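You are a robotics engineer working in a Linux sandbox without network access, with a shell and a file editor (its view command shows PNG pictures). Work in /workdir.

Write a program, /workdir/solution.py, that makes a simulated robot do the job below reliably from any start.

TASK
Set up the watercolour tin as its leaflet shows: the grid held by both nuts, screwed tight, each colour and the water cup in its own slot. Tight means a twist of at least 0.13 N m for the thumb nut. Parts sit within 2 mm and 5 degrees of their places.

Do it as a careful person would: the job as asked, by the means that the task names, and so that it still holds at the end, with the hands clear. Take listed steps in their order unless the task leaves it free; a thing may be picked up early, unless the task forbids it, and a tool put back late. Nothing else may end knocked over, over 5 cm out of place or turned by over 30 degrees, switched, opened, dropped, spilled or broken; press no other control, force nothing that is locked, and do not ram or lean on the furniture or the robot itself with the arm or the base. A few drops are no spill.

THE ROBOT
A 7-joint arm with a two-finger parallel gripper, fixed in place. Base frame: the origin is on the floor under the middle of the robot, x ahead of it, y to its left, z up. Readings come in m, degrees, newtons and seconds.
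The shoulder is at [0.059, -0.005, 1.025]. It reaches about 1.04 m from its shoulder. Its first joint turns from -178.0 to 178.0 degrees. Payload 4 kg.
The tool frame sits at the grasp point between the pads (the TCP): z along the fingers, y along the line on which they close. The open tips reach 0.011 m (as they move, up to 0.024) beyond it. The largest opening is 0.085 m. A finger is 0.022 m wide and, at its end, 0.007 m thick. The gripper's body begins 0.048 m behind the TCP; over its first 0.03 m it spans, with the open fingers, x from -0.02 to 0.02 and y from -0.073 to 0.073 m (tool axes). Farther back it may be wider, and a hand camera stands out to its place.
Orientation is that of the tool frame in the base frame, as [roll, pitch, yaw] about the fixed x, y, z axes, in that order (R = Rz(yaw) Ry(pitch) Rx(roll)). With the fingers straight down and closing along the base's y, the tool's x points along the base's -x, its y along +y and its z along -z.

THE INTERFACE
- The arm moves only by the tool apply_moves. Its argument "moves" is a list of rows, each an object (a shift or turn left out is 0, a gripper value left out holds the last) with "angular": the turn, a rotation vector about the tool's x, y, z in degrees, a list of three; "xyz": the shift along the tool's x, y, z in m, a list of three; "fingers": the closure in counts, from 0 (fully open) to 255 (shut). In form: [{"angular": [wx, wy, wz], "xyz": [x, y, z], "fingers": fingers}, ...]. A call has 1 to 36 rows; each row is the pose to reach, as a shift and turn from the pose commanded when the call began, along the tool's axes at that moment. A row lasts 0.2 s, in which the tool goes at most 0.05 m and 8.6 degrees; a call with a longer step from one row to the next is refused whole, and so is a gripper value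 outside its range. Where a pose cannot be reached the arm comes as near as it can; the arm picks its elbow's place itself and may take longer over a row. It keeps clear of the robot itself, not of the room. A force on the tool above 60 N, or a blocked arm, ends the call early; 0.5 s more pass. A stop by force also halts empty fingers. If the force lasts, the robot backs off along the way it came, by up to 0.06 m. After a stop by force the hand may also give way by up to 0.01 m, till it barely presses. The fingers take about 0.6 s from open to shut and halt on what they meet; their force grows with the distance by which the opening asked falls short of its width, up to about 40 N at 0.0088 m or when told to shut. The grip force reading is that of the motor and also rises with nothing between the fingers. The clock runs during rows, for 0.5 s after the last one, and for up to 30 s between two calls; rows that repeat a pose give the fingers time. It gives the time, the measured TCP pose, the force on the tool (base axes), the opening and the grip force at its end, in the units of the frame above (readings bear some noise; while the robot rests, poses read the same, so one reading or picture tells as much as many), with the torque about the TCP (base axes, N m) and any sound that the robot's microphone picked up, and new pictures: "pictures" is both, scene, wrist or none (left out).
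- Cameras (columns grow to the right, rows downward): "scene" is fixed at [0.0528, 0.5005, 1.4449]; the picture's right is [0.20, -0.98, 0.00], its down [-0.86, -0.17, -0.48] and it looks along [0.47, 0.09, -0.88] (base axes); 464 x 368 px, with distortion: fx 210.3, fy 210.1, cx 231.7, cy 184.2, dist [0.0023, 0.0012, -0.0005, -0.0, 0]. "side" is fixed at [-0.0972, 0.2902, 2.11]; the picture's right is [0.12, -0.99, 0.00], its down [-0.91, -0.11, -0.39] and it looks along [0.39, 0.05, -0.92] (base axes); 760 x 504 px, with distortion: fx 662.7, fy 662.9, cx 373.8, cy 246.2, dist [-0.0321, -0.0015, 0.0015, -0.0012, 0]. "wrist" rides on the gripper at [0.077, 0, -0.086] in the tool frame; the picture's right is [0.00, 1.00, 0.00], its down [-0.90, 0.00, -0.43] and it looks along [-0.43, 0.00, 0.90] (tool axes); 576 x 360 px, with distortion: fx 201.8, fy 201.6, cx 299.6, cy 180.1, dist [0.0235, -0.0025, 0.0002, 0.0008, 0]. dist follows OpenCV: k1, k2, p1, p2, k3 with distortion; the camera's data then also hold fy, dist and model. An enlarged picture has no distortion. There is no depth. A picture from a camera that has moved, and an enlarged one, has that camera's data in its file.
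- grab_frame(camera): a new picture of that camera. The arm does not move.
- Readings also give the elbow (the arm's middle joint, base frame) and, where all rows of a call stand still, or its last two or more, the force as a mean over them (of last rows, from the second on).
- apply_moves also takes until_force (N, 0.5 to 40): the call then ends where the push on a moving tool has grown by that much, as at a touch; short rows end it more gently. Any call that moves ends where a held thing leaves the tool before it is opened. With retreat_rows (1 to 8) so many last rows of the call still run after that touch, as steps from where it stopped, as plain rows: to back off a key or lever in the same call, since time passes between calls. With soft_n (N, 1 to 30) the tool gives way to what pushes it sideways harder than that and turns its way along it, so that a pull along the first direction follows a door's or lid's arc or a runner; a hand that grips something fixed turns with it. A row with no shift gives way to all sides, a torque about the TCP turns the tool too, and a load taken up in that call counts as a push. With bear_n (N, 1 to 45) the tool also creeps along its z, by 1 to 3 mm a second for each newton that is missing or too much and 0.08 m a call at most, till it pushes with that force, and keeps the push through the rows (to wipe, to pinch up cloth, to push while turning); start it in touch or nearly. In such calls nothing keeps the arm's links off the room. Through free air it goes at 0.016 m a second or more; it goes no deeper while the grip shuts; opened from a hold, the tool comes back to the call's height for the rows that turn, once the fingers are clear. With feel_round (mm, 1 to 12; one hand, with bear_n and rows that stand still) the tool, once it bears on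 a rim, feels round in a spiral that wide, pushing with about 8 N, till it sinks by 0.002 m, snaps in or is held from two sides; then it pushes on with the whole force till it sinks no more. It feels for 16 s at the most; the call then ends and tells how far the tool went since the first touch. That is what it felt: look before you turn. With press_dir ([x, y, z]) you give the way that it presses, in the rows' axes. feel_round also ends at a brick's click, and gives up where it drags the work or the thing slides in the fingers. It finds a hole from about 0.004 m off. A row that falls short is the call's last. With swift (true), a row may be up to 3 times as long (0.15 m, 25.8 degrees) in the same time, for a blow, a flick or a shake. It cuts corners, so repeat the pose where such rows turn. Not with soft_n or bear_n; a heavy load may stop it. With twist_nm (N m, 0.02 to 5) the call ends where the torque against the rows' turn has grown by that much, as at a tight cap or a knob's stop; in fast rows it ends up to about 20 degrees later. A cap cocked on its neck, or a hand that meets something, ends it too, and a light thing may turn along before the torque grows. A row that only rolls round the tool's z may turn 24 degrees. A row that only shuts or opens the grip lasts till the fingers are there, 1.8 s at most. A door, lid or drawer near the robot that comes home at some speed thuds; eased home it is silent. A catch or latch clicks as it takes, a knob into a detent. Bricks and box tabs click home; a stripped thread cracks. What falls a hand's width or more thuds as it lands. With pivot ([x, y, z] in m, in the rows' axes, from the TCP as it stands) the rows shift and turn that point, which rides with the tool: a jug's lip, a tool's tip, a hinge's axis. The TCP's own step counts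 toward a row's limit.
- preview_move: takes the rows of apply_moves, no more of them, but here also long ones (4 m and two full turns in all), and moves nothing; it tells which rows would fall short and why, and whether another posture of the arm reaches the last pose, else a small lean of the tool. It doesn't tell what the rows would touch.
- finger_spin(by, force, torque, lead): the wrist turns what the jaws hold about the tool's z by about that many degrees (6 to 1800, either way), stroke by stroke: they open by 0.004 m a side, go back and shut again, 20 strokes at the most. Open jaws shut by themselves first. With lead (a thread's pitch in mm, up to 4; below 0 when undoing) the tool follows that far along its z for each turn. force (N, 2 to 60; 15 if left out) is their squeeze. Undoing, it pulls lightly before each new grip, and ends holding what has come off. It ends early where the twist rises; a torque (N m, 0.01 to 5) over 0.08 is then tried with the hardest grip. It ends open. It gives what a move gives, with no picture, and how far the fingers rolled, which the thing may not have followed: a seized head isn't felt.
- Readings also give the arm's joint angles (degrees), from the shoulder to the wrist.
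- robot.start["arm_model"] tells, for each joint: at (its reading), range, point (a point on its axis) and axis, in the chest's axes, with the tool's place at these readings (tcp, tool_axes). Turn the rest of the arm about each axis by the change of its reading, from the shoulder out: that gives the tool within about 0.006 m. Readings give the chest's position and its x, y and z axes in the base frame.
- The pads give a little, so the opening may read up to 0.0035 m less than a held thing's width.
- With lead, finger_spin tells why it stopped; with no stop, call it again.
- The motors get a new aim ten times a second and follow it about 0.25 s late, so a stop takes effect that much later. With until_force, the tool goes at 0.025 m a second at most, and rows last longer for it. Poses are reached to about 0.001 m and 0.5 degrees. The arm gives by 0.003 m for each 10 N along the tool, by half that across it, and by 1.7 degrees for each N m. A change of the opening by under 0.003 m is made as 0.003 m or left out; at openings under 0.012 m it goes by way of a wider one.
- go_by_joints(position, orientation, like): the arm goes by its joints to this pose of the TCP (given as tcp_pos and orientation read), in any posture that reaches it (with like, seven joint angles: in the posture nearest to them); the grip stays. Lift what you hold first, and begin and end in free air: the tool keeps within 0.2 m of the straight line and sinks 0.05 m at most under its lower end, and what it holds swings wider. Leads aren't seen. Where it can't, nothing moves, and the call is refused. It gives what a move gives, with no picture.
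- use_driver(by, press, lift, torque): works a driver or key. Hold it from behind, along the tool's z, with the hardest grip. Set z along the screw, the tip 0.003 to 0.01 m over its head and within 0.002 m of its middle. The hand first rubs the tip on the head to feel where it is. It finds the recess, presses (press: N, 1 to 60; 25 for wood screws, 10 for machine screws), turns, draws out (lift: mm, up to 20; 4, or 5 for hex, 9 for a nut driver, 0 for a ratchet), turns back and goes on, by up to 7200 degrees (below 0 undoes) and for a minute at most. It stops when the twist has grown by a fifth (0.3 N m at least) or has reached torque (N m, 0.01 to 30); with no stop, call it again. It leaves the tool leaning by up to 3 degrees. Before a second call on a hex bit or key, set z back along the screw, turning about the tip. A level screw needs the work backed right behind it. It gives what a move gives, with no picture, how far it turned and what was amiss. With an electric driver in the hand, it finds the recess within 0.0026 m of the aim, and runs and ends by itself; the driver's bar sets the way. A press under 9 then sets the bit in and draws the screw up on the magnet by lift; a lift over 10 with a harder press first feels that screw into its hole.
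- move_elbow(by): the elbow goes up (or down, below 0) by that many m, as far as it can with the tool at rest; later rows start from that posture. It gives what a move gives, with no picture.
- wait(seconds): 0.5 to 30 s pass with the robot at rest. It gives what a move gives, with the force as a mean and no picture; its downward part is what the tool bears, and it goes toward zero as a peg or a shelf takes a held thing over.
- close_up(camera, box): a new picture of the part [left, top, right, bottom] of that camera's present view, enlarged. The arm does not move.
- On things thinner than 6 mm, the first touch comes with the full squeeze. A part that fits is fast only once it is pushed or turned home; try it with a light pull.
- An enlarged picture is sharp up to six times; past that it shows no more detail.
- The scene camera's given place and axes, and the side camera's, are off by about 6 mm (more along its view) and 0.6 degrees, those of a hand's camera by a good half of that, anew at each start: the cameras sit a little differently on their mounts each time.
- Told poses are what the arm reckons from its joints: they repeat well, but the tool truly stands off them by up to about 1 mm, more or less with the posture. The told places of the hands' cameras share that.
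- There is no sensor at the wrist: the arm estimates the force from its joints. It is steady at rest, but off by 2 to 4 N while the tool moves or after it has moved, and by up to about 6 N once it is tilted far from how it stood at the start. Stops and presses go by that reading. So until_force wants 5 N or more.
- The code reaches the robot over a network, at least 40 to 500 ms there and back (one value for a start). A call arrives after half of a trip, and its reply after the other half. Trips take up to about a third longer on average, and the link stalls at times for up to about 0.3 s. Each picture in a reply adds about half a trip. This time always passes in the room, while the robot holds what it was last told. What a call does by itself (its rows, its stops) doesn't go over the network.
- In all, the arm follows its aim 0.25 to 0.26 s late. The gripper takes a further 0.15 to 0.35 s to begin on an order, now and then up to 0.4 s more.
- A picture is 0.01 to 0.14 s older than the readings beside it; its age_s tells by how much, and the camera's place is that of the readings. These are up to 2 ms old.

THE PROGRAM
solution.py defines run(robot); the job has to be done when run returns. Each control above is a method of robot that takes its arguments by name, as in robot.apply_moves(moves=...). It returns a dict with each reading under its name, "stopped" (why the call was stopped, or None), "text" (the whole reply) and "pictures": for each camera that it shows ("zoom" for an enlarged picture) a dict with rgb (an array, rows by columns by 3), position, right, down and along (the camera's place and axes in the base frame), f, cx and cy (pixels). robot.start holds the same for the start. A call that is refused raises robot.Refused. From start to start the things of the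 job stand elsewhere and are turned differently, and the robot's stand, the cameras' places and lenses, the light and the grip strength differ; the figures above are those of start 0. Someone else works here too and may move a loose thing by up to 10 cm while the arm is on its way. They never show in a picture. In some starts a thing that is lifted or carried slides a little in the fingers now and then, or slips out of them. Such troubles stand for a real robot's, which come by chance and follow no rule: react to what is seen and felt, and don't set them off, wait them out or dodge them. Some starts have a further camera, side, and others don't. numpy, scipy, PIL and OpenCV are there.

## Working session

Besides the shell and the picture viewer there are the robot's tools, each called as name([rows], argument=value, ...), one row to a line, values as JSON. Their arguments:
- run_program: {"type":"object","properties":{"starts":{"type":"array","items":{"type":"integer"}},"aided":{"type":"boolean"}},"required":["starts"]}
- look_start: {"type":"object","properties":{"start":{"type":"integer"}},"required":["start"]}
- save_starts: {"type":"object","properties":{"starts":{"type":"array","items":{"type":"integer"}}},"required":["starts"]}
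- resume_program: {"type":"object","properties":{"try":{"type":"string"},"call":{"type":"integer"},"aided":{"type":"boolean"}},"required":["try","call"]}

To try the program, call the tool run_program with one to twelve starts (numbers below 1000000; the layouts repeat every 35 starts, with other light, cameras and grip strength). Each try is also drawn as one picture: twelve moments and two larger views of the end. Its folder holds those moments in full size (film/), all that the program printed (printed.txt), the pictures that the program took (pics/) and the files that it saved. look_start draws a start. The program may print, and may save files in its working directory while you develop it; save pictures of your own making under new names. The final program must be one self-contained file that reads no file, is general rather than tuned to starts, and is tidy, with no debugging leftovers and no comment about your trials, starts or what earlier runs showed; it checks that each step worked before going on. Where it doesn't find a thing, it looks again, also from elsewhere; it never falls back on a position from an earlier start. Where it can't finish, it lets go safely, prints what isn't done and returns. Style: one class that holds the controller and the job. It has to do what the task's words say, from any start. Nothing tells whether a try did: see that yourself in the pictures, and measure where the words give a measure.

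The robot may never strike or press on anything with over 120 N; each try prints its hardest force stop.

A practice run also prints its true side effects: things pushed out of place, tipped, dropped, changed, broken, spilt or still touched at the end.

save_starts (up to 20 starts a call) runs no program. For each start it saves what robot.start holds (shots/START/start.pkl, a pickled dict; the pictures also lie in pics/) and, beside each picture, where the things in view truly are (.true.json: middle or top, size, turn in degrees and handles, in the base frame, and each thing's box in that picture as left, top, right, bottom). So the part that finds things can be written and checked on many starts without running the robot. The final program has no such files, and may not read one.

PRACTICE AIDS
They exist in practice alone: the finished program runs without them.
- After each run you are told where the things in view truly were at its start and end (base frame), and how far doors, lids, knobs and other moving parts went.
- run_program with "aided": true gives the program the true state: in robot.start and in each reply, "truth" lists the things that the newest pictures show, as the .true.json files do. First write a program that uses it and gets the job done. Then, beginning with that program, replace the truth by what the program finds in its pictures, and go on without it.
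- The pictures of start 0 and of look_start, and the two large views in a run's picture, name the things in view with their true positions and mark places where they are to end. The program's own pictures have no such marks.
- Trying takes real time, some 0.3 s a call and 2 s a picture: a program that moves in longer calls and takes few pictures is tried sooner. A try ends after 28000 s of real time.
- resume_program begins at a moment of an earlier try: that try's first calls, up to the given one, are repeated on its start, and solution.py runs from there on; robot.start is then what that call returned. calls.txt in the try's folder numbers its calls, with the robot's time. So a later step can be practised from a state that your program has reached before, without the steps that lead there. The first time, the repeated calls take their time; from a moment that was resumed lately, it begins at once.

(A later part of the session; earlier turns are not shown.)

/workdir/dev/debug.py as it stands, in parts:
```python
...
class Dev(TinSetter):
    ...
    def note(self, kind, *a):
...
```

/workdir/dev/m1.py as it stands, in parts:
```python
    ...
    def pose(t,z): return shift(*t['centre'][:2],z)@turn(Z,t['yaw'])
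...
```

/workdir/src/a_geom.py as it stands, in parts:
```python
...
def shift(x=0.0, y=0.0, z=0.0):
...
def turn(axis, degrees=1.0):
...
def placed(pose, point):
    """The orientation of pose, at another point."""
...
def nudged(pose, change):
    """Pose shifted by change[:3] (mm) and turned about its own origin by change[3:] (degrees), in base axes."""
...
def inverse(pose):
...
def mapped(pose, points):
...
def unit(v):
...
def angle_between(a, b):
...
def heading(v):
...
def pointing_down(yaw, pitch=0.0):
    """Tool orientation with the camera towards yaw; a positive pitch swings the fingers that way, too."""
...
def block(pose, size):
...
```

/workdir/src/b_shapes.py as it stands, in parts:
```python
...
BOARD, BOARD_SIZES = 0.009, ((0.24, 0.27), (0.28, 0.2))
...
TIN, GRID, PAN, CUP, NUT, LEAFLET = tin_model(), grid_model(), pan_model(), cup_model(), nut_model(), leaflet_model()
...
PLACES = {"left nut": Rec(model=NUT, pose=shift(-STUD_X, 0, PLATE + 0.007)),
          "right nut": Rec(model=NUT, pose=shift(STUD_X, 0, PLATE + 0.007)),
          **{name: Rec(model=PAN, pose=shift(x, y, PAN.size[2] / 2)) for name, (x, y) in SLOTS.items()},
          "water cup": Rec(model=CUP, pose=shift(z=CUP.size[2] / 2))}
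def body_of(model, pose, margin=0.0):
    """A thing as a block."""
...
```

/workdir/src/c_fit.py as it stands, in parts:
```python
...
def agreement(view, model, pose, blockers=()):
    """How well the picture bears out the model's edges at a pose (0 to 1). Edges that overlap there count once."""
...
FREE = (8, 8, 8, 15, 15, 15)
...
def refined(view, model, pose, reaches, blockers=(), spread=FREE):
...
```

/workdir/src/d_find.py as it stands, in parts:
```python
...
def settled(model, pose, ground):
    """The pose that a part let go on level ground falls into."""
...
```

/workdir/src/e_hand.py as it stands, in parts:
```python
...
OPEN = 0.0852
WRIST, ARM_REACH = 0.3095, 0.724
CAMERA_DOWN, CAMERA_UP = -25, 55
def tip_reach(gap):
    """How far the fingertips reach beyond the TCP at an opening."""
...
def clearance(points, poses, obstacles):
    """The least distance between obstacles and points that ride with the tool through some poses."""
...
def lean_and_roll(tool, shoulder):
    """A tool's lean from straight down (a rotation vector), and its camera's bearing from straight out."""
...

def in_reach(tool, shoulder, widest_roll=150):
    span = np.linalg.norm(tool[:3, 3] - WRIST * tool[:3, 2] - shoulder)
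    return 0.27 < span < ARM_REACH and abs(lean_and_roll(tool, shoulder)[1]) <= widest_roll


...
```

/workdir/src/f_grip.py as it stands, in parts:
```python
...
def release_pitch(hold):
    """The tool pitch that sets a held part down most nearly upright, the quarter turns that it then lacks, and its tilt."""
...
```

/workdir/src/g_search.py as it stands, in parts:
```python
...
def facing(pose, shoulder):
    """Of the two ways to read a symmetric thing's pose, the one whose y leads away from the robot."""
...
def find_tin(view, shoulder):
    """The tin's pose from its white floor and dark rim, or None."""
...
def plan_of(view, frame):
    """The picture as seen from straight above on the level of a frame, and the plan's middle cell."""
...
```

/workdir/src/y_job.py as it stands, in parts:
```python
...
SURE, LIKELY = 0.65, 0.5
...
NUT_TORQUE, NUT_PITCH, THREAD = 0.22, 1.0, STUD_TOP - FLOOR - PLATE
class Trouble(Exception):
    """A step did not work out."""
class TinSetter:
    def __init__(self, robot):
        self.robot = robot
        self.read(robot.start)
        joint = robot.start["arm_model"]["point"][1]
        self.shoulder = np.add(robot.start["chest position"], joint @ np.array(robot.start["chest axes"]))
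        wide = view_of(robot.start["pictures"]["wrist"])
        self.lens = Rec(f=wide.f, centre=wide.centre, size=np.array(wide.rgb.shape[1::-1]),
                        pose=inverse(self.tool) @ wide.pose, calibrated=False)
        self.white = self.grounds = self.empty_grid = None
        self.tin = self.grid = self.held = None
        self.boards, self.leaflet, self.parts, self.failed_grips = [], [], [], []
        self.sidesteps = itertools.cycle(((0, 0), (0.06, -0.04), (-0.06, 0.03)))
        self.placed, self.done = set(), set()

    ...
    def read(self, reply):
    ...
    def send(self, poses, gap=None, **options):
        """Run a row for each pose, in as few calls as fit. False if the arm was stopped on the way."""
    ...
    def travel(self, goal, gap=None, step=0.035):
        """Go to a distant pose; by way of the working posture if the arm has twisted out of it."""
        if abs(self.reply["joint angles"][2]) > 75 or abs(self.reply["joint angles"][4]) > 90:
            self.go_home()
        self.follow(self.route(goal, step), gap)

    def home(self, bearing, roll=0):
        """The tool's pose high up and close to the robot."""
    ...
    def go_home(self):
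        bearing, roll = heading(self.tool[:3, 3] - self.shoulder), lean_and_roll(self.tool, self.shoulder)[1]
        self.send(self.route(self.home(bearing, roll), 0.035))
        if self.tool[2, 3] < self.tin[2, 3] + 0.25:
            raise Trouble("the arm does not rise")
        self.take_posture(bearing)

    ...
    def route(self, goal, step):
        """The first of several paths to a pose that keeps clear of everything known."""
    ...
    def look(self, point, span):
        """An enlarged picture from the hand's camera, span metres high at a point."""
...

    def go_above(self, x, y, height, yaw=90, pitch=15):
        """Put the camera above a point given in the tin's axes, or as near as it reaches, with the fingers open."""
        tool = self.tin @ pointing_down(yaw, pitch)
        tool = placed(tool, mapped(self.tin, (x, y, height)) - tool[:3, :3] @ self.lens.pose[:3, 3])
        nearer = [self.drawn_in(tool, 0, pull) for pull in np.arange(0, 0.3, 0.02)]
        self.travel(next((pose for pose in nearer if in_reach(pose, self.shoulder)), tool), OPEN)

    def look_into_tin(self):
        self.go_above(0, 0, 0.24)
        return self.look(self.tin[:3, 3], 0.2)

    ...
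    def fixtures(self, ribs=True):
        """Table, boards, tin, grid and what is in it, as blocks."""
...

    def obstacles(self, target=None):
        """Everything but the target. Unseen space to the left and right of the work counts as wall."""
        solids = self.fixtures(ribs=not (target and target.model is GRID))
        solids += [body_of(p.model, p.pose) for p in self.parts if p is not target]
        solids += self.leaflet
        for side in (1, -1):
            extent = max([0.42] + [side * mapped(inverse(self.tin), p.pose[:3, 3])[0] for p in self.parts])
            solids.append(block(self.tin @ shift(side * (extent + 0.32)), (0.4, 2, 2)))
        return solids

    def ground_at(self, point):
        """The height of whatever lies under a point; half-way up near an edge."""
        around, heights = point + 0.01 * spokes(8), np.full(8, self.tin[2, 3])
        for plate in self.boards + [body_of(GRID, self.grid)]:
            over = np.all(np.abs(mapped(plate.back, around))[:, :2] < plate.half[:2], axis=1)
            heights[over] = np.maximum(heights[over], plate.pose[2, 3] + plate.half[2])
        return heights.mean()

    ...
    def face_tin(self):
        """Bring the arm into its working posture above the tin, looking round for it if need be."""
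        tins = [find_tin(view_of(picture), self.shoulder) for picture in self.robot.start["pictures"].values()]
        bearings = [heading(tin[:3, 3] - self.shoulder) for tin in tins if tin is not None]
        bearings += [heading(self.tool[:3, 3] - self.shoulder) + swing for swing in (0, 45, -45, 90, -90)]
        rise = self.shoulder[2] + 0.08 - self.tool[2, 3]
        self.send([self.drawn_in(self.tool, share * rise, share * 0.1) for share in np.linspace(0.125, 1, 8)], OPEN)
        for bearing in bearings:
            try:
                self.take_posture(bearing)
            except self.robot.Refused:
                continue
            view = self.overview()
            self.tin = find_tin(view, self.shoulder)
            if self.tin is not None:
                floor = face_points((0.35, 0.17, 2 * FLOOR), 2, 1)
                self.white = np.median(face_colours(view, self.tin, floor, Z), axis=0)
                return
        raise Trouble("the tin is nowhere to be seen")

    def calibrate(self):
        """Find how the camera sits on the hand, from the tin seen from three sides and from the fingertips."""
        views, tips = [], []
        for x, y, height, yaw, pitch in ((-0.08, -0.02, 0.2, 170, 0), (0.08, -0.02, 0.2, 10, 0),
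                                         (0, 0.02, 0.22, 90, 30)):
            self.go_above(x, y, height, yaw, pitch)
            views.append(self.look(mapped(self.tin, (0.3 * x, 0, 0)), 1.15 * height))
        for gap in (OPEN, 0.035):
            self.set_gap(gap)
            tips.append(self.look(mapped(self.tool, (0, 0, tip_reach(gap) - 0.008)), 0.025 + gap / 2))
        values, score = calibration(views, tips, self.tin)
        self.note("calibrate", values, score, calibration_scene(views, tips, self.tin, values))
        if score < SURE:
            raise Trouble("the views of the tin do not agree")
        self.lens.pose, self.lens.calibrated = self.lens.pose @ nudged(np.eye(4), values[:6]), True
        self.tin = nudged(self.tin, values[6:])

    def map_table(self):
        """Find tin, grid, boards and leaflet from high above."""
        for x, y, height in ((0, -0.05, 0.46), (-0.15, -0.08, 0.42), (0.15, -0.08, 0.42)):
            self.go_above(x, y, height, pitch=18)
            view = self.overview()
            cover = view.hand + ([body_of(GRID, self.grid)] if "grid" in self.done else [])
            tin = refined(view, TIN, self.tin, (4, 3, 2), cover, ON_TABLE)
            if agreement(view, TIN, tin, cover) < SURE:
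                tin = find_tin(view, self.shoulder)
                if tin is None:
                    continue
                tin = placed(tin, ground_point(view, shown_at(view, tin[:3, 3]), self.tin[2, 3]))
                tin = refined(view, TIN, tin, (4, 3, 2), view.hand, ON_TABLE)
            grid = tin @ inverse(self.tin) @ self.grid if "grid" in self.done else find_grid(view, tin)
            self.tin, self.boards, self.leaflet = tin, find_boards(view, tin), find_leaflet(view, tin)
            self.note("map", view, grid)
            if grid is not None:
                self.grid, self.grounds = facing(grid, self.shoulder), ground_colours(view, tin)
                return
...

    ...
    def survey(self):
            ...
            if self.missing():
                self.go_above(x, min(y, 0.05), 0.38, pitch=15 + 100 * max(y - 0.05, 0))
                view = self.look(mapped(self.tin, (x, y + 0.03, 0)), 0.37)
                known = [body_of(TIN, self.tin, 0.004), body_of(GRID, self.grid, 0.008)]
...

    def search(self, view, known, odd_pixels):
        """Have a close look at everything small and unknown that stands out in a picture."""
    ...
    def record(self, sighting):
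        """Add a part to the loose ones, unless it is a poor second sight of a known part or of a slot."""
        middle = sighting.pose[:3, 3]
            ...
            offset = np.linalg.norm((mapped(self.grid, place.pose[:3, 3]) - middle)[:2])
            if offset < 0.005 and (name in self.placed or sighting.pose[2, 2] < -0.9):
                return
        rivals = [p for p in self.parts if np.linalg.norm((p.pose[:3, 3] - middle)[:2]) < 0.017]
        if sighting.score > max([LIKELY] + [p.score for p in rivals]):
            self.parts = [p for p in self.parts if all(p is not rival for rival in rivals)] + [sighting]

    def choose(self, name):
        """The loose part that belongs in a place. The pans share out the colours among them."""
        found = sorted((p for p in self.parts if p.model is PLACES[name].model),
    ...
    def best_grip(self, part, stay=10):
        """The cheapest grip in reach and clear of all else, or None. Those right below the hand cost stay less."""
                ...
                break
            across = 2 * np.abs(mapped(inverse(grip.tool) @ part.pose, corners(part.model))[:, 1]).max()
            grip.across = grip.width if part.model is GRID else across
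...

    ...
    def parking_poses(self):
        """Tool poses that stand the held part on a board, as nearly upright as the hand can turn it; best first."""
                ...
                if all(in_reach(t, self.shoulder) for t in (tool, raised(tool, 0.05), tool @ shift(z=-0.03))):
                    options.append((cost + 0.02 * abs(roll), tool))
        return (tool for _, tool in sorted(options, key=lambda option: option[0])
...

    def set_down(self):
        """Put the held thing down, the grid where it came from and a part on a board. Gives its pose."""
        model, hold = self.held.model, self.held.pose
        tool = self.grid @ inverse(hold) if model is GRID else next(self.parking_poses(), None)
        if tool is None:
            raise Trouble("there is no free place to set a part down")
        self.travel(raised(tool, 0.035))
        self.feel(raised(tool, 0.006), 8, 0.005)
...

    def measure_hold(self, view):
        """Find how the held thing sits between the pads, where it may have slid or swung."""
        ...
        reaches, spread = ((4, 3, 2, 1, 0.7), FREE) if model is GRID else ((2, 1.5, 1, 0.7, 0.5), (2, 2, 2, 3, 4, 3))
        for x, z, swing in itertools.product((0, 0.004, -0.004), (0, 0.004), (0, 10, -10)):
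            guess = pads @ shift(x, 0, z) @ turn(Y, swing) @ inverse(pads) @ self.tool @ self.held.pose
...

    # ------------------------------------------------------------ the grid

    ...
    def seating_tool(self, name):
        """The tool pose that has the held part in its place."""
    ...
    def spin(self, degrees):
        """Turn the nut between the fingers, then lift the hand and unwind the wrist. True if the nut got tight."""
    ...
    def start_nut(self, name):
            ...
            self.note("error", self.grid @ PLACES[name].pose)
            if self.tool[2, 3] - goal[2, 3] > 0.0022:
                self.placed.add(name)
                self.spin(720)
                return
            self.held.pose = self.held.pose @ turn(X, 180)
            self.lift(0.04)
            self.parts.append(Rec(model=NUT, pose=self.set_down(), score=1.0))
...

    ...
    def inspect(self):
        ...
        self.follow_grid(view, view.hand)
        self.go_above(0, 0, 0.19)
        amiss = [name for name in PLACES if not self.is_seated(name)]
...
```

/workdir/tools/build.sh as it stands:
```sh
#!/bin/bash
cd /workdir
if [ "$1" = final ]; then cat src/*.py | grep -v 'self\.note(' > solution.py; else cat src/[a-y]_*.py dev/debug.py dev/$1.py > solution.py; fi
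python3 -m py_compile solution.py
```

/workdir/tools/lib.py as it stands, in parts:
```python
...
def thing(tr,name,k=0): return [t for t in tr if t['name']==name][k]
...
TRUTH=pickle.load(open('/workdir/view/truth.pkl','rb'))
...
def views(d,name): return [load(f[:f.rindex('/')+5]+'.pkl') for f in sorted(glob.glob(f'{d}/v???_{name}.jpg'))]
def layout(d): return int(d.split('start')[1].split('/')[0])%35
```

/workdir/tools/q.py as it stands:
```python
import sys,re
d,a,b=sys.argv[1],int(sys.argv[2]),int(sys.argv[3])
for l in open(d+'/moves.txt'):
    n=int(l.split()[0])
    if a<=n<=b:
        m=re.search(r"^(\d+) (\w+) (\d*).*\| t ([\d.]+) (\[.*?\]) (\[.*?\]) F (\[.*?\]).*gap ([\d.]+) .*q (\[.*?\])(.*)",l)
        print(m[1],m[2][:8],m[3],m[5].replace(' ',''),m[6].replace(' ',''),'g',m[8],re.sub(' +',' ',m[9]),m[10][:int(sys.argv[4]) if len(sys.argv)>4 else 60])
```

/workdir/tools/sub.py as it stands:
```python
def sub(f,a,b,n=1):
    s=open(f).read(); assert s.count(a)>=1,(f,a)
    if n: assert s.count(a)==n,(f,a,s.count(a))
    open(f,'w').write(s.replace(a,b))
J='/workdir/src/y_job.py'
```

```bash
cd /workdir && awk '/done left nut/{f=1} /done right nut/{f=0} f' runs/021_start52/log.txt | grep -v ' grid score\|sighting\|search' | cut -c1-135 | awk 'NR<34 || NR>128'; grep -B6 'did not get' runs/021_start32/log.txt | cut -c1-170
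```

```text
92 314s done left nut
94 317s observe nut score 0.66 tilt 76 moved [ 0.04 -2.59  0.81] low 739.9  v041
96 323s observe nut score 0.66 tilt 107 moved [2.41 3.96 0.04] low 739.8  v042
99 329s pinch nut transfer cost 179 open 0.036 gap 0.0211 f 24 lean/roll [ 12. -26.   0.] -19.0 err [ 0.12  0.4   0.01 -0.2   0.08 -0.1
105 339s set_down nut tilt 90 low 751.4
107 341s observe nut score 0.91 tilt 90 moved [-3.83 -5.87 -0.12] low 746.7  v043
110 346s pinch nut transfer cost 180 open 0.036 gap 0.0203 f 24 lean/roll [ 5. -2.  0.] -0.0 err [0.36 0.73 0.67 0.07 0.   0.29]
116 356s set_down nut tilt 90 low 746.7
118 357s observe nut score 0.94 tilt 90 moved [ 0.08  0.47 -0.01] low 746.8  v044
121 363s pinch nut transfer cost 180 open 0.036 gap 0.0203 f 24 lean/roll [ 5. -2.  0.] 0.0 err [ 0.11 -0.31 -0.04  0.01 -0.1  -0.14]
127 372s set_down nut tilt 90 low 747.1
129 374s observe nut score 0.92 tilt 90 moved [-0.09 -0.18 -0.16] low 746.7  v045
132 380s pinch nut transfer cost 180 open 0.036 gap 0.0203 f 24 lean/roll [ 5. -2.  0.] -1.0 err [-0.19 -0.22 -0.71 -0.01  0.2   0.09]
138 389s set_down nut tilt 90 low 746.8
140 390s observe nut score 0.92 tilt 90 moved [0.08 0.06 0.  ] low 746.8  v046
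143 396s pinch nut transfer cost 180 open 0.036 gap 0.0203 f 24 lean/roll [ 5. -2.  0.] 1.0 err [ 0.57  0.48 -0.89  0.   -0.3  -0.1 ]
149 405s set_down nut tilt 90 low 746.7
151 406s observe nut score 0.92 tilt 90 moved [-0.09  0.27  0.05] low 747.0  v047
154 412s pinch nut transfer cost 180 open 0.036 gap 0.0203 f 24 lean/roll [ 5. -2.  0.] 0.0 err [ 0.35 -0.46  0.26 -0.03 -0.3   0.29]
160 421s set_down nut tilt 90 low 746.9
162 423s observe nut score 0.93 tilt 90 moved [-0.26 -0.11 -0.1 ] low 746.7  v048
165 428s pinch nut transfer cost 180 open 0.036 gap 0.0203 f 24 lean/roll [ 5. -2.  0.] -0.0 err [ 0.25  0.13 -0.34 -0.01  0.1   0.09]
171 438s set_down nut tilt 90 low 745.8
173 439s observe nut score 0.94 tilt 90 moved [ 0.49  0.02 -0.1 ] low 746.8  v049
176 445s pinch nut transfer cost 180 open 0.036 gap 0.0203 f 24 lean/roll [ 5. -2.  0.] 0.0 err [ 0.63 -0.15  0.32  0.09 -0.1   0.07]
182 454s set_down nut tilt 90 low 747.0
184 455s observe nut score 0.92 tilt 90 moved [-0.28  0.17  0.19] low 747.0  v050
187 462s pinch nut transfer cost 180 open 0.036 gap 0.0203 f 24 lean/roll [ 5. -2.  0.] 0.0 err [-0.48  0.44 -0.15 -0.12 -0.1   0.19]
193 471s set_down nut tilt 90 low 747.2
195 472s observe nut score 0.93 tilt 90 moved [-0.2  -0.42  0.04] low 746.9  v051
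198 478s pinch nut transfer cost 180 open 0.036 gap 0.0203 f 23 lean/roll [ 5. -2.  0.] 0.0 err [ 0.31 -0.04 -0.67 -0.3  -0.1  -0.11]
204 487s set_down nut tilt 90 low 746.8
206 489s observe nut score 0.92 tilt 90 moved [ 0.11 -0.07 -0.1 ] low 746.7  v052
593 1086s hold score 0.99 pos [-0.19 -0.02 19.83] change [ 0.12 -0.02 -0.69] [-0.84 -0.02  0.  ] v118
594 1087s error [-0.02 -0.43  9.33 -0.05 -0.74 17.32] F [-1.2, -1.4, -1.3] 
595 1088s error [-0.65  0.21  7.23 -0.05 -0.74 17.32] F [-2.0, -1.0, -0.5] stopped
596 1093s error [ 1.12 -3.01 -0.77  0.02 -0.96 17.22] F [-0.9, -0.5, -1.7] stopped
602 1104s set_down nut tilt 179 low 747.4
604 1106s observe nut score 0.96 tilt 180 moved [-0.37  0.13  0.14] low 747.5  v120
607 1113s pinch nut transfer cost 214 open 0.036 gap 0.0203 f 24 lean/roll [-1. 15.  0.] 3.0 err [ 0.35 -0.89 -0.74  0.22  0.4   0.23]
613 1124s set_down nut tilt 110 low 746.6
617 1133s observe nut score 0.91 tilt 89 moved [-5.17 -0.03  0.1 ] low 747.5  v121
620 1138s pinch nut transfer cost 102 open 0.036 gap 0.0203 f 24 lean/roll [-0. 15.  0.] -0.0 err [ 0.06 -0.97 -1.05 -0.13  0.1  -0.12]
626 1150s set_down nut tilt 19 low 749.2
630 1157s observe nut score 0.94 tilt 2 moved [-3.96  0.17  0.21] low 747.4  v122
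633 1163s pinch nut final cost -10 open 0.036 gap 0.0203 f 24 lean/roll [-1. -1.  0.] 2.0 err [ 0.26  0.24 -0.21  0.29 -0.08 -0.17]
637 1168s hold score 0.99 pos [-0.72  0.01 21.02] change [-0.48  0.01 -0.07] [ 0.62 -1.3  -0.  ] v123
638 1170s error [-0.26  0.43  8.59 -0.58  1.5  88.25] F [-1.5, -1.4, -0.7] 
639 1171s error [ 0.63 -0.17  5.09 -0.74  1.5  88.25] F [-1.2, -0.9, -5.1] stopped
640 1220s spin ['fingers rolled: 720.0', 'strokes: 5'] None
644 1228s placed right nut score 0.95 [ 1.01 -0.22  3.87 -0.57 -0.15  0.25] v126
647 1293s spin ['fingers rolled: 930.0', 'strokes: 6'] None
652 1303s placed right nut score 0.93 [ 1.01 -0.23  1.13 -0.54  0.16 -0.65] v128
655 1363s spin ['fingers rolled: 719.0', 'strokes: 6', 'stopped: the twist at the wrist rose to the torque asked for'] the twist at the
659 1370s placed right nut score 0.95 [ 0.98  0.16 -0.36  0.    0.13 -0.2 ] v130
662 1385s spin ['fingers rolled: 11.0', 'strokes: 2', 'stopped: the twist at the wrist rose to the torque asked for'] the twist at the 
666 1389s placed right nut score 0.94 [ 0.99  0.32 -0.13  0.29 -0.26  0.  ] v132
348 944s error [-0.31 -0.36 10.19 -0.22 -0.1   0.21] F [0.2, -0.6, -0.9] 
349 946s error [-0.08  0.58  1.09  0.18  0.2   0.21] F [-0.3, -1.0, -0.5] 
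352 950s placed brown pan score 0.96 [-0.03  0.89  0.82  1.57 -0.38 -0.11] v140
352 950s done brown pan
354 954s observe pan score 0.95 tilt 95 moved [-0.49 -0.08 -0.59] low 741.0 [0.1  0.09 0.09] v141
357 962s pinch pan transfer cost 101 open 0.050 gap 0.0360 f 27 lean/roll [-16. -19.   0.] 90.0 err [0.27 0.15 0.04 0.22 0.1  0.28]
359 969s trouble !!! black pan the arm did not get to where it was sent | stopped in row 15: the arm was blocked (upper arm on something outside); the commanded pose is n
```

```bash
cd /workdir && python3 tools/q.py runs/021_start32 353 368 200; grep -l 'blocked' runs/02*/moves.txt; sed -n '/^359 /p' runs/021_start32/moves.txt | cut -c1-700; ls runs/021_start32/film
```

```text
353 apply_mo 17 [0.2948,0.3233,0.8206] [179.6,25.1,141.1] g 0.05 [ 69 37 -4 110 35 49 42]   []
355 apply_mo 4 [0.3025,0.3165,0.7974] [-180.0,25.3,141.2] g 0.05 [ 69 39 -2 111 37 45 40]   []
356 apply_mo 8 [0.3126,0.3088,0.7701] [-179.7,24.9,140.8] g 0.05 [ 68 43 -1 112 39 41 39]   []
357 apply_mo 3 [0.3126,0.3089,0.7701] [-179.7,24.9,140.8] g 0.036 [ 68 43 -1 112 39 41 39]   []
358 apply_mo 5 [0.3128,0.3087,0.8212] [-179.8,24.8,140.7] g 0.036 [ 66 36 -4 110 36 48 44]   []
359 apply_mo 16 [0.4174,0.3093,0.8056] [174.2,-51.0,92.3] g 0.036 [-24 64 -53 125 43 -7 44]  stopped in row 15: the arm was blocked (upper arm on something outside); the commanded pose is now the measured one ['the upper arm leant on something, up to 110 N', 'hardest press of base, trunk or 
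360 apply_mo 5 [0.4172,0.3086,0.8352] [174.1,-50.9,92.3] g 0.036 [-27 61 -58 126 42 -3 42]   ['hardest press of base, trunk or arm so far: 109 N', 'stops so far: 1']
361 apply_mo 11 [0.4736,0.3575,0.8067] [-179.8,-55.2,41.3] g 0.036 [ 17 56 -32 135 -11 -63 30]   ['hardest press of base, trunk or arm so far: 109 N', 'stops so far: 1']
362 apply_mo 7 [0.4735,0.3551,0.7758] [179.7,-54.8,41.2] g 0.036 [ 17 62 -30 134 -10 -67 30]   ['hardest press of base, trunk or arm so far: 109 N', 'stops so far: 1']
363 apply_mo 4 [0.4732,0.3569,0.7726] [-179.7,-55.5,41.3] g 0.036 [ 17 63 -30 134 -8 -68 30]  stopped in row 4: the force on the tool changed by as much as was asked; the commanded pose now lies on the row's line, as far along as the tool got ['hardest press of base, trunk or arm so far: 109 
364 apply_mo 3 [0.4731,0.3569,0.7726] [179.7,-55.1,41.7] g 0.048 [ 17 63 -30 134 -9 -68 30]   ['hardest press of base, trunk or arm so far: 109 N', 'stops so far: 1']
365 apply_mo 5 [0.4394,0.3268,0.804] [179.7,-55.1,41.7] g 0.048 [ 17 58 -31 143 -10 -73 29]   ['hardest press of base, trunk or arm so far: 109 N', 'stops so far: 1']
366 apply_mo 10 [0.3556,0.2515,1.1054] [180.0,-20.1,41.2] g 0.048 [ 82 -6 38 104 6 61 -4]   ['hardest press of base, trunk or arm so far: 109 N', 'stops so far: 1']
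367 go_by_jo  [0.355,0.2524,1.1046] [180.0,-20.1,41.3] g 0.048 [ 36 -4 -4 103 -1 61 2]   ['hardest press of base, trunk or arm so far: 109 N', 'stops so far: 1']
368 apply_mo 9 [0.2243,0.4314,1.0902] [-180.0,-17.6,45.5] g 0.0848 [ 53 11 -27 90 16 66 -38]   ['hardest press of base, trunk or arm so far: 109 N', 'stops so far: 1']
runs/021_start32/moves.txt
359 apply_moves 16 [-82.5   67.65  55.09]  {} | t 968.7 [0.4174, 0.3093, 0.8056] [174.2, -51.0, 92.3] F [0.5, 0.3, -0.5] T [0.22, 0.03, 0.17] gap 0.036 26.2 q [-24  64 -53 125  43  -7  44] stopped in row 15: the arm was blocked (upper arm on something outside); the commanded pose is now the measured one ['the upper arm leant on something, up to 110 N', 'hardest press of base, trunk or arm so far: 109 N', 'stops so far: 1', 'stopped in row 15: the arm was blocked (upper arm on something outside); the commanded pose is now the measured one']
00_0s.png
01_25s.png
02_53s.png
03_74s.png
04_100s.png
05_171s.png
06_346s.png
07_410s.png
08_640s.png
09_750s.png
10_926s.png
11_1071s.png
```

```bash
cd /workdir && cat > tools/elb.py <<'E'
exec(open('/workdir/tools/lib.py').read())
import re
def rows(d):
    out=[]
    for l in open(d+'/moves.txt'):
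        m=re.search(r"^(\d+) (\w+) (\d*).*\| t ([\d.]+) (\[.*?\]) (\[.*?\]) F (\[.*?\]).*gap ([\d.]+) .*q \[(.*?)\](.*)",l)
        T=shift(*eval(m[5])); T[:3,:3]=Rotation.from_euler('xyz',eval(m[6]),degrees=True).as_matrix()
        out.append((int(m[1]),T,np.array(m[9].split(),float)))
    return out
S=np.array([0.059,-0.005,1.025])
def elbow(q): a,b=np.radians(q[:2]); return S+0.42*np.array([np.sin(b)*np.cos(a),np.sin(b)*np.sin(a),np.cos(b)])
def tinframe(d):
    t=thing(TRUTH[layout(d)],'studio paint tin'); return facing(shift(*t['centre'][:2],0.74)@turn(Z,t['yaw']),S)
if __name__=='__main__':
  for d in sorted(sum((glob.glob(a) for a in sys.argv[1:]),[])):
    F=tinframe(d); R=rows(d); E=np.array([mapped(inverse(F),elbow(q)) for n,T,q in R]); W=np.array([T[:3,3]-WRIST*T[:3,2] for n,T,q in R]); k=E[:,0].argmax()
    n,T,q=R[k]
    print(d[-11:],'robot x %.2f'%mapped(inverse(F),S)[0],'elbow x %.2f..%.2f'%(E[:,0].min(),E[:,0].max()),'wrist x max %.2f'%mapped(inverse(F),W)[:,0].max(),'| call',n,'q',q.astype(int),'wrist bearing %.0f span %.2f'%(heading(W[k]-S),np.linalg.norm(W[k]-S)),'lean %.0f'%angle_between(T[:3,2],-Z))
E
python3 tools/elb.py 'runs/02[01]_start*'
```

```text
020_start16 robot x -0.07 elbow x -0.27..0.27 wrist x max 0.43 | call 208 q [-22  62 -44  70  43  65  64] wrist bearing -1 span 0.60 lean 1
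020_start18 robot x 0.06 elbow x -0.21..0.31 wrist x max 0.47 | call 282 q [  4  72 -11  32  11  76  58] wrist bearing 7 span 0.71 lean 1
020_start21 robot x 0.13 elbow x -0.28..0.39 wrist x max 0.48 | call 163 q [-12  48 -20  93  21  44  87] wrist bearing 2 span 0.51 lean 1
020_start24 robot x -0.02 elbow x -0.24..0.27 wrist x max 0.47 | call 206 q [ -8  61 -12  58  11  63  34] wrist bearing -3 span 0.64 lean 1
020_start28 robot x -0.07 elbow x -0.35..0.26 wrist x max 0.46 | call 150 q [ -8  86 -94  83  86  95 -30] wrist bearing 26 span 0.55 lean 0
020_start43 robot x 0.08 elbow x -0.18..0.29 wrist x max 0.45 | call 273 q [ 13  70  -4  32   4 103  -1] wrist bearing 15 span 0.71 lean 25
020_start52 robot x -0.02 elbow x -0.24..0.38 wrist x max 0.38 | call 231 q [ -45   72 -121   87 -108 -106  174] wrist bearing -9 span 0.53 lean 15
/020_start6 robot x 0.03 elbow x -0.20..0.34 wrist x max 0.49 | call 242 q [-19  56 -23  75  24  54  87] wrist bearing -7 span 0.59 lean 1
020_start63 robot x -0.07 elbow x -0.25..0.34 wrist x max 0.46 | call 358 q [ -41   80 -130   83  -96 -116  176] wrist bearing -13 span 0.55 lean 15
020_start78 robot x 0.08 elbow x -0.24..0.32 wrist x max 0.45 | call 1 q [118 -37  76  90  36  98 141] wrist bearing -1 span 0.53 lean 0
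/020_start9 robot x 0.03 elbow x -0.38..0.17 wrist x max 0.45 | call 162 q [  25   74   52   21  130  -91 -143] wrist bearing 18 span 0.73 lean 2
020_start98 robot x -0.07 elbow x -0.30..0.32 wrist x max 0.42 | call 195 q [ -49   68 -110   82   69   97    3] wrist bearing -13 span 0.55 lean 15
021_start11 robot x 0.03 elbow x -0.21..0.27 wrist x max 0.47 | call 195 q [ -2  61   5  57  -4  61 -42] wrist bearing -3 span 0.65 lean 1
021_start15 robot x -0.02 elbow x -0.27..0.27 wrist x max 0.46 | call 188 q [-13  54 -10  74  10  53 -28] wrist bearing -7 span 0.59 lean 0
021_start18 robot x 0.06 elbow x -0.23..0.36 wrist x max 0.47 | call 320 q [-30  48 -42 127 -68 -12 -62] wrist bearing 1 span 0.34 lean 25
021_start21 robot x 0.13 elbow x -0.16..0.29 wrist x max 0.51 | call 262 q [-23  24 -18  84  -2  61  40] wrist bearing -10 span 0.55 lean 15
021_start24 robot x -0.02 elbow x -0.26..0.27 wrist x max 0.47 | call 161 q [ -8  60 -12  61  12  60  32] wrist bearing -2 span 0.64 lean 0
/021_start3 robot x 0.11 elbow x -0.20..0.38 wrist x max 0.50 | call 186 q [  6  80 -44  36  -1  60  82] wrist bearing 17 span 0.70 lean 45
021_start32 robot x 0.19 elbow x -0.16..0.54 wrist x max 0.52 | call 359 q [-24  64 -53 125  43  -7  44] wrist bearing 12 span 0.35 lean 51
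021_start34 robot x 0.03 elbow x -0.25..0.37 wrist x max 0.43 | call 263 q [-14  71 -49  70   7  28  64] wrist bearing 8 span 0.60 lean 45
021_start52 robot x -0.02 elbow x -0.23..0.28 wrist x max 0.46 | call 667 q [ -2  79 -40  26   4  75  83] wrist bearing 5 span 0.72 lean 35
021_start63 robot x -0.07 elbow x -0.29..0.25 wrist x max 0.46 | call 325 q [-14  64 -36 133 -11 -68  36] wrist bearing 14 span 0.31 lean 55
021_start64 robot x 0.22 elbow x -0.14..0.43 wrist x max 0.49 | call 27 q [ 55 -37  52 124  34  68 -19] wrist bearing -36 span 0.36 lean 15
/021_start9 robot x 0.03 elbow x -0.18..0.29 wrist x max 0.45 | call 263 q [  5  74 -22  30  21  79  86] wrist bearing 10 span 0.71 lean 1
```

```bash
cd /workdir && python3 tools/mont.py view/m1.png 3 0.62 shots/32/pics/000_scene.png shots/29/pics/000_scene.png shots/26/pics/000_scene.png runs/021_start32/film/10_926s.png runs/021_start64/film/10*.png runs/021_start11/film/10*.png; grep -l . runs/021_start32/film/* | head -0; python3 - <<'E'
import cv2
for f in ('shots/32/pics/000_scene.png','runs/021_start32/film/10_926s.png'): print(cv2.imread('/workdir/'+f).shape)
E
```

```text
(368, 464, 3)
(400, 640, 3)
```

View /workdir/view/m1.png

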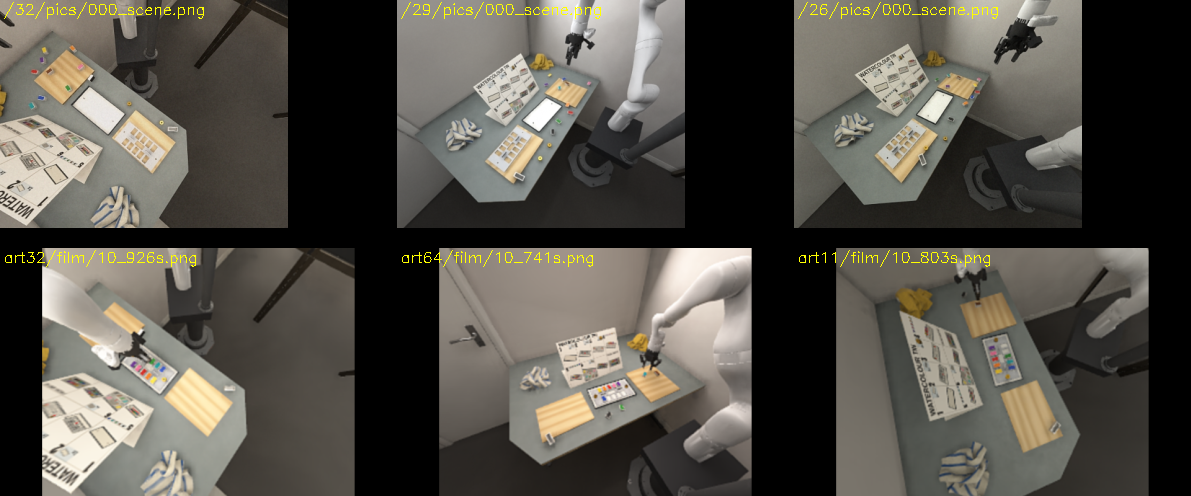

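```bash
cd /workdir && cat > /tmp/e2.py <<'E'
import sys; sys.argv=['x']
exec(open('/workdir/tools/elb.py').read())
A=[]
for d in sorted(glob.glob('/workdir/runs/021_start*')):
    R=rows(d); line=''
    prev=0; trig=[]
    for n,T,q in R[3:]:
        W=T[:3,3]-WRIST*T[:3,2]-S; nrm=unit(np.cross(Z,W)); E=elbow(q)-S; lat=nrm@E
        L=np.linalg.norm(W); along=(L*L+0.42**2-0.314**2)/(2*L); r=np.sqrt(max(0.42**2-along**2,1e-4)); up=np.cross(unit(W),nrm)
        f=unit(W-(along*unit(W)+r*up)); bend=np.degrees(np.arctan2(np.cross(f,T[:3,2])@nrm,f@T[:3,2]))
        A.append((lat,np.degrees(np.arcsin(np.clip(lat/r,-1,1))),bend,L,angle_between(T[:3,2],-Z)))
        if abs(lat)>0.13 and prev<=0.13: trig.append('%d:%.2f'%(n,lat))
        prev=abs(lat)
    print(d[-8:],' '.join(trig[:16]))
A=np.array(A)
for lo,hi in ((-90,-30),(-30,0),(0,20),(20,35),(35,50),(50,70),(70,130)):
    m=(A[:,2]>=lo)&(A[:,2]<hi); print(lo,hi,m.sum(),'lat',np.percentile(np.abs(A[m,0]),[50,90,99,100]),'swivel',np.percentile(np.abs(A[m,1]),[50,90,99,100]).round())
E
python3 /tmp/e2.py
```

```text
_start11 
_start15 65:0.13 73:0.13 110:0.14
_start18 71:0.15 109:0.13 319:-0.15 363:0.14 383:0.15
_start21 102:0.15 257:-0.19
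_start24 68:0.14 76:0.15 113:0.15
1_start3 
_start32 142:0.14 151:0.13 359:-0.22
_start34 65:0.14 162:0.14 263:-0.15
_start52 66:0.13 74:0.13 101:-0.19 647:0.13
_start63 65:0.13 72:0.14 99:-0.25 124:0.14 279:-0.15 290:0.14 304:0.15 324:-0.17
_start64 27:-0.25 54:-0.14 81:0.16 101:0.14 131:0.16 138:0.18 145:0.14
1_start9 144:0.15
-90 -30 53 lat [0.11 0.16 0.18 0.18] swivel [20. 31. 35. 35.]
-30 0 28 lat [0.1  0.25 0.26 0.26] swivel [20. 56. 60. 60.]
0 20 88 lat [0.02 0.07 0.1  0.1 ] swivel [ 3. 15. 19. 19.]
20 35 470 lat [0.04 0.18 0.19 0.19] swivel [ 9. 41. 43. 46.]
35 50 1257 lat [0.03 0.12 0.18 0.19] swivel [ 7. 31. 43. 48.]
50 70 1233 lat [0.03 0.09 0.15 0.25] swivel [ 7. 24. 45. 56.]
70 130 217 lat [0.02 0.07 0.09 0.1 ] swivel [14. 35. 45. 90.]
```

```bash
cd /workdir && python3 - <<'E'
import sys; sys.argv=['x']
exec(open('/workdir/tools/elb.py').read())
ims=[]
for s in (32,64,18,11):
    d='/workdir/runs/021_start%d'%s; v=views(d,'map')[0]; F=tinframe(d); p=plan_of(v,F@shift(0.2,0,0))[::-1,350:]
    im=np.ascontiguousarray(p[...,::-1].astype('u1'))
    for x in (0.5,0.6,0.7): cv2.line(im,(int((x-0.2)/0.002),0),(int((x-0.2)/0.002),30),(0,0,255),1)
    ims.append(im)
cv2.imwrite('view/m1.png',np.hstack(ims))
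out=[]
for L in range(35):
    F=tinframe('start%d'%L); P=np.array([mapped(inverse(F),x['centre']) for x in TRUTH[L] if 'paint pan' in x['name'] or 'nut' in x['name'] or 'cup' in x['name']])
    out.append('%d:%.2f/%.2f/r%.2f'%(L,P[:,0].min(),P[:,0].max(),mapped(inverse(F),S)[0]))
print(' '.join(out))
E
```

```text
0:-0.33/0.44/r0.08 1:-0.44/0.45/r-0.02 2:-0.41/0.47/r0.06 3:-0.41/0.50/r0.11 4:-0.38/0.43/r0.18 5:-0.44/0.45/r-0.07 6:-0.33/0.49/r0.03 7:-0.41/0.46/r0.03 8:-0.34/0.45/r0.08 9:-0.38/0.45/r0.03 10:-0.32/0.47/r-0.02 11:-0.39/0.47/r0.03 12:-0.42/0.46/r0.06 13:-0.35/0.50/r0.07 14:-0.46/0.46/r0.03 15:-0.49/0.45/r-0.02 16:-0.43/0.43/r-0.07 17:-0.42/0.46/r-0.02 18:-0.32/0.47/r0.06 19:-0.36/0.47/r0.13 20:-0.46/0.43/r0.00 21:-0.41/0.47/r0.13 22:-0.51/0.50/r0.13 23:-0.41/0.51/r0.05 24:-0.39/0.45/r-0.02 25:-0.42/0.43/r0.11 26:-0.35/0.43/r-0.07 27:-0.38/0.46/r-0.02 28:-0.51/0.44/r-0.07 29:-0.40/0.49/r0.22 30:-0.41/0.42/r0.13 31:-0.39/0.50/r0.02 32:-0.39/0.52/r0.19 33:-0.41/0.46/r0.03 34:-0.51/0.43/r0.03
```

View /workdir/view/m1.png

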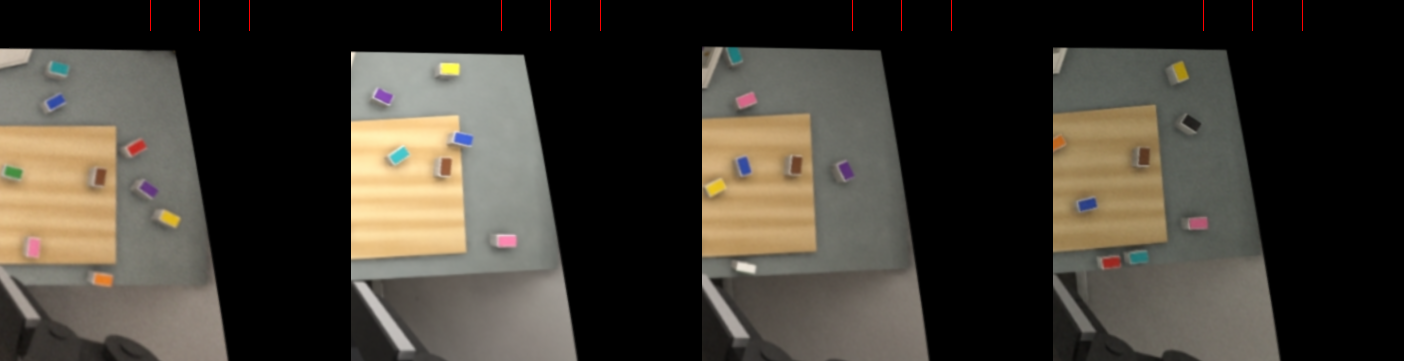

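```bash
cd /workdir && python3 - <<'E'
exec(open('tools/sub.py').read())
H='src/e_hand.py'
sub(H,'WRIST, ARM_REACH = 0.3095, 0.724','UPPER_ARM, FOREARM, WRIST, ARM_REACH = 0.42, 0.314, 0.3095, 0.724')
sub(H,'''def in_reach(tool, shoulder, widest_roll=150):
    span = np.linalg.norm(tool[:3, 3] - WRIST * tool[:3, 2] - shoulder)
    return 0.27 < span < ARM_REACH and abs(lean_and_roll(tool, shoulder)[1]) <= widest_roll
''','''def to_wrist(tool, shoulder):
    return tool[:3, 3] - WRIST * tool[:3, 2] - shoulder


def in_reach(tool, shoulder):
    return 0.27 < np.linalg.norm(to_wrist(tool, shoulder)) < ARM_REACH and abs(lean_and_roll(tool, shoulder)[1]) <= 150


def elbow_places(tool, shoulder, swing=35):
    """Where the elbow may be, to either side. It swings widest where the hand lines up with the forearm."""
    wrist = to_wrist(tool, shoulder)
    span, left = np.linalg.norm(wrist), unit(np.cross(Z, wrist))
    rise = np.degrees(np.arccos(min((span ** 2 + UPPER_ARM ** 2 - FOREARM ** 2) / (2 * span * UPPER_ARM), 1)))
    elbow = mapped(turn(left, -rise), UPPER_ARM * unit(wrist))
    if np.cross(unit(wrist - elbow), tool[:3, 2]) @ left < 0.4:
        swing = 60
    return shoulder + np.array([mapped(turn(unit(wrist), side * swing), elbow) for side in (1, -1)])
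''')
sub(J,'''        self.tin = self.grid = self.held = None
''','''        self.bench = self.tin = self.grid = self.held = None
        self.extents = {1: 0.475, -1: 0.475}
''')
sub(J,'''        """Go to a distant pose; by way of the working posture if the arm has twisted out of it."""
        if abs(self.reply["joint angles"][2]) > 75 or abs(self.reply["joint angles"][4]) > 90:
            self.go_home()
''','''        """Go to a distant pose; by way of the working posture if the wrist has flipped or the elbow sticks out."""
        sideways = unit(np.cross(Z, to_wrist(self.tool, self.shoulder))) @ (self.reply["elbow"] - self.shoulder)
        if abs(self.reply["joint angles"][4]) > 90 or (abs(sideways) > 0.16 and not self.held):
            self.go_home()
''')
sub(J,'''        bearing, roll = heading(self.tool[:3, 3] - self.shoulder), lean_and_roll(self.tool, self.shoulder)[1]
        self.send(self.route(self.home(bearing, roll), 0.035))''','''        bearing, roll = heading(self.bench[:3, 3] - self.shoulder), lean_and_roll(self.tool, self.shoulder)[1]
        self.send(self.route(self.home(bearing, roll), 0.035))''')
sub(J,'''    def go_above(self, x, y, height, yaw=90, pitch=15):
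        """Put the camera above a point given in the tin's axes, or as near as it reaches, with the fingers open."""
        tool = self.tin @ pointing_down(yaw, pitch)
        tool = placed(tool, mapped(self.tin, (x, y, height)) - tool[:3, :3] @ self.lens.pose[:3, 3])
''','''    def go_above(self, frame, point, yaw=90, pitch=15):
        """Put the camera at a point given in some axes, or as near as it reaches, with the fingers open."""
        tool = frame @ pointing_down(yaw, pitch)
        tool = placed(tool, mapped(frame, point) - tool[:3, :3] @ self.lens.pose[:3, 3])
''')
sub(J,'self.go_above(0, 0, 0.24)','self.go_above(self.tin, 0.24 * Z)')
sub(J,'self.go_above(x, y, height, yaw, pitch)','self.go_above(self.tin, (x, y, height), yaw, pitch)')
sub(J,'''        for x, y, height in ((0, -0.05, 0.46), (-0.15, -0.08, 0.42), (0.15, -0.08, 0.42)):
            self.go_above(x, y, height, pitch=18)''','''        for point in ((0, -0.05, 0.46), (-0.15, -0.08, 0.42), (0.15, -0.08, 0.42)):
            self.go_above(self.bench, point, pitch=18)''')
sub(J,'''                self.go_above(x, min(y, 0.05), 0.38, pitch=15 + 100 * max(y - 0.05, 0))
                view = self.look(mapped(self.tin, (x, y + 0.03, 0)), 0.37)''','''                self.go_above(self.bench, (x, np.clip(y, -0.13, 0.05), 0.38), pitch=15 + 100 * max(y - 0.05, 0))
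                view = self.look(mapped(self.bench, (x, y + 0.03, 0)), 0.37)''')
sub(J,'self.go_above(0, 0, 0.19)','self.go_above(self.tin, 0.19 * Z)')
sub(J,'''            self.tin = find_tin(view, self.shoulder)
            if self.tin is not None:''','''            self.bench = self.tin = find_tin(view, self.shoulder)
            if self.tin is not None:''')
sub(J,'        self.tin = nudged(self.tin, values[6:])','        self.bench = self.tin = nudged(self.tin, values[6:])')
s=open(J).read()
a=s.index('    def obstacles(self'); b=s.index('    def ground_at(')
s=s[:a]+'''    def walls(self):
        """Unseen space to the left and right of the work counts as wall."""
        return [block(self.bench @ shift(side * (extent + 0.285)), (0.4, 2, 2)) for side, extent in self.extents.items()]

    def obstacles(self, target=None):
        """Everything but the target."""
        solids = self.fixtures(ribs=not (target and target.model is GRID)) + self.leaflet + self.walls()
        return solids + [body_of(p.model, p.pose) for p in self.parts if p is not target]

    def elbow_cost(self, tool, swing=35):
        """A penalty for tool poses at which the elbow could come near a wall."""
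        return 3000 * max(0.08 - clearance(elbow_places(tool, self.shoulder, swing), [shift()], self.walls()), 0)

'''+s[b:]
open(J,'w').write(s)
sub(J,'''            self.parts = [p for p in self.parts if all(p is not rival for rival in rivals)] + [sighting]
''','''            self.parts = [p for p in self.parts if all(p is not rival for rival in rivals)] + [sighting]
            across = mapped(inverse(self.bench), middle)[0]
            self.extents = {side: max(extent, side * across) for side, extent in self.extents.items()}
''')
sub(J,'''            across = 2 * np.abs(mapped(inverse(grip.tool)''','''            grip.cost += 0 if grip.final else self.elbow_cost(grip.tool)
            across = 2 * np.abs(mapped(inverse(grip.tool)''')
sub(J,'''options.append((cost + 0.02 * abs(roll), tool))''','''options.append((cost + 0.02 * abs(roll) + self.elbow_cost(tool, 60), tool))''')
sub(J,'''    def set_down(self):''','''    def parking_pose(self):
        """The best parking pose from which the part can be taken up again in a way that brings it nearer upright."""
        model, hold = self.held.model, self.held.pose
        tools = list(itertools.islice(self.parking_poses(), 40))
        if not tools:
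            raise Trouble("there is no free place to set a part down")
        for tool in tools:
            grip = self.best_grip(Rec(model=model, pose=settled(model, tool @ hold, self.tin[2, 3] + BOARD)), 0)
            if grip and grip.cost < 100 * release_pitch(hold)[1] + 50:
                return tool
        return tools[0]

    def set_down(self):''')
sub(J,'''        tool = self.grid @ inverse(hold) if model is GRID else next(self.parking_poses(), None)
        if tool is None:
            raise Trouble("there is no free place to set a part down")
''','''        tool = self.grid @ inverse(hold) if model is GRID else self.parking_pose()
''')
sub(J,'itertools.product((0, 0.004, -0.004), (0, 0.004), (0, 10, -10))','itertools.product((0, 0.004, -0.004), (0, 0.004, -0.004), (0, 10, -10))')
sub(J,'''            if self.tool[2, 3] - goal[2, 3] > 0.0022:
                self.placed.add(name)''','''            self.measure_hold(self.look(mapped(self.tool, self.held.pose[:3, 3]), 0.08))
            self.note("error", self.grid @ PLACES[name].pose)
            if self.tool[2, 3] - self.seating_tool(name)[2, 3] > 0.4 * THREAD:
                self.placed.add(name)''')
E
tools/build.sh m3; grep -n '^13[6-9]\|^14[01]' runs/021_start21/calls.txt | cut -c1-150
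```

```text
136:136 446.8 s close_up
137:137 448.8 s apply_moves
138:138 450.4 s apply_moves
139:139 468.0 s apply_moves
140:140 469.9 s apply_moves
141:141 472.4 s apply_moves
```

```bash
cd /workdir && python3 - <<'E'
exec(open('tools/sub.py').read())
s=open(J).read()
a=s.index('    def measure_hold(self'); b=s.index('    # ------------------------------------------------------------ the grid')
s=s[:a]+'''    def held_in(self, view):
        """The score and pose of the held thing in a picture; it may have slid or swung between the pads."""
        model, pads, fits = self.held.model, self.tool @ shift(z=tip_reach(self.gap) - 0.005), []
        reaches, spread = ((4, 3, 2, 1, 0.7), FREE) if model is GRID else ((2, 1.5, 1, 0.7, 0.5), (2, 2, 2, 3, 4, 3))
        for x, z, swing in itertools.product((0, 0.004, -0.004), (0, 0.004, -0.004), (0, 10, -10)):
            guess = pads @ shift(x, 0, z) @ turn(Y, swing) @ inverse(pads) @ self.tool @ self.held.pose
            pose = refined(view, model, guess, reaches, view.hand, spread)
            fits.append((agreement(view, model, pose, view.hand) + 0.03 * (x == z == swing == 0), pose))
        return max(fits, key=lambda fit: fit[0])

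    def measure_hold(self, view):
        """Bring the held thing's seat in the fingers up to date. Gives the block that it fills."""
        score, pose = self.held_in(view)
        self.note("hold", inverse(self.tool) @ pose, score, view)
        if score < LIKELY:
            raise Trouble(f"the {self.held.model.name} does not sit in the fingers as it should")
        self.held.pose = inverse(self.tool) @ pose
        return body_of(self.held.model, pose, 0.001)

'''+s[b:]
a=s.index('            self.measure_hold(self.look(mapped(self.tool, self.held.pose[:3, 3]), 0.08))'); b=s.index('                self.placed.add(name)\n                self.spin(720)')
s=s[:a]+'''            score, nut = self.held_in(self.look(mapped(self.tool, self.held.pose[:3, 3]), 0.08))
            self.note("pose", "nut on stud %.2f" % score, inverse(self.grid @ PLACES[name].pose) @ nut)
            if score < LIKELY or nut[2, 3] > (self.grid @ PLACES[name].pose)[2, 3] + 0.4 * THREAD:
'''+s[b:]
open(J,'w').write(s)
sub(J,'''            self.held.pose = self.held.pose @ turn(X, 180)
''','''            self.held.pose = inverse(self.tool) @ nut @ turn(X, 180)
''')
sub(J,'''            if offset < 0.005 and (name in self.placed or sighting.pose[2, 2] < -0.9):
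                return
''','''            if place.model is sighting.model is NUT and offset < 0.0025 and sighting.score > SURE:
                self.placed.add(name)
            if offset < 0.005 and (name in self.placed or sighting.pose[2, 2] < -0.9):
                return
''')
sub(J,'''"""Add a part to the loose ones, unless it is a poor second sight of a known part or of a slot."""''','''"""Add a part to the loose ones, unless it is a nut on its stud, a slot or a poor second sight of a part."""''')
E
tools/build.sh m3; grep -n 'def start_nut' -A24 src/y_job.py
```

```text
626:    def start_nut(self, name):
627-        """Stand a nut on its stud and give it its first turns. One that slides down the stud is turned over."""
628-        for _ in range(3):
629-            self.take(name)
630-            self.travel(raised(self.seating_tool(name), 0.045))
631-            goal = self.aim(name, 0.024)
632-            self.move(raised(goal, THREAD + 0.003))
633-            self.note("error", self.grid @ PLACES[name].pose)
634-            if self.feel(goal) > THREAD + 0.0005:
635-                self.note("error", self.grid @ PLACES[name].pose)
636-                self.send([self.tool] * 3, bear_n=8, feel_round=2)
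637-            self.note("error", self.grid @ PLACES[name].pose)
638-            score, nut = self.held_in(self.look(mapped(self.tool, self.held.pose[:3, 3]), 0.08))
639-            self.note("pose", "nut on stud %.2f" % score, inverse(self.grid @ PLACES[name].pose) @ nut)
640-            if score < LIKELY or nut[2, 3] > (self.grid @ PLACES[name].pose)[2, 3] + 0.4 * THREAD:
641-                self.placed.add(name)
642-                self.spin(720)
643-                return
644-            self.held.pose = inverse(self.tool) @ nut @ turn(X, 180)
645-            self.lift(0.04)
646-            self.parts.append(Rec(model=NUT, pose=self.set_down(), score=1.0))
647-        raise Trouble(f"the {name} does not take the thread")
648-
649-    def fit_nut(self, name):
650-        """Run a nut down its stud till it is seen on the grid and has twice taken the full twist."""
```

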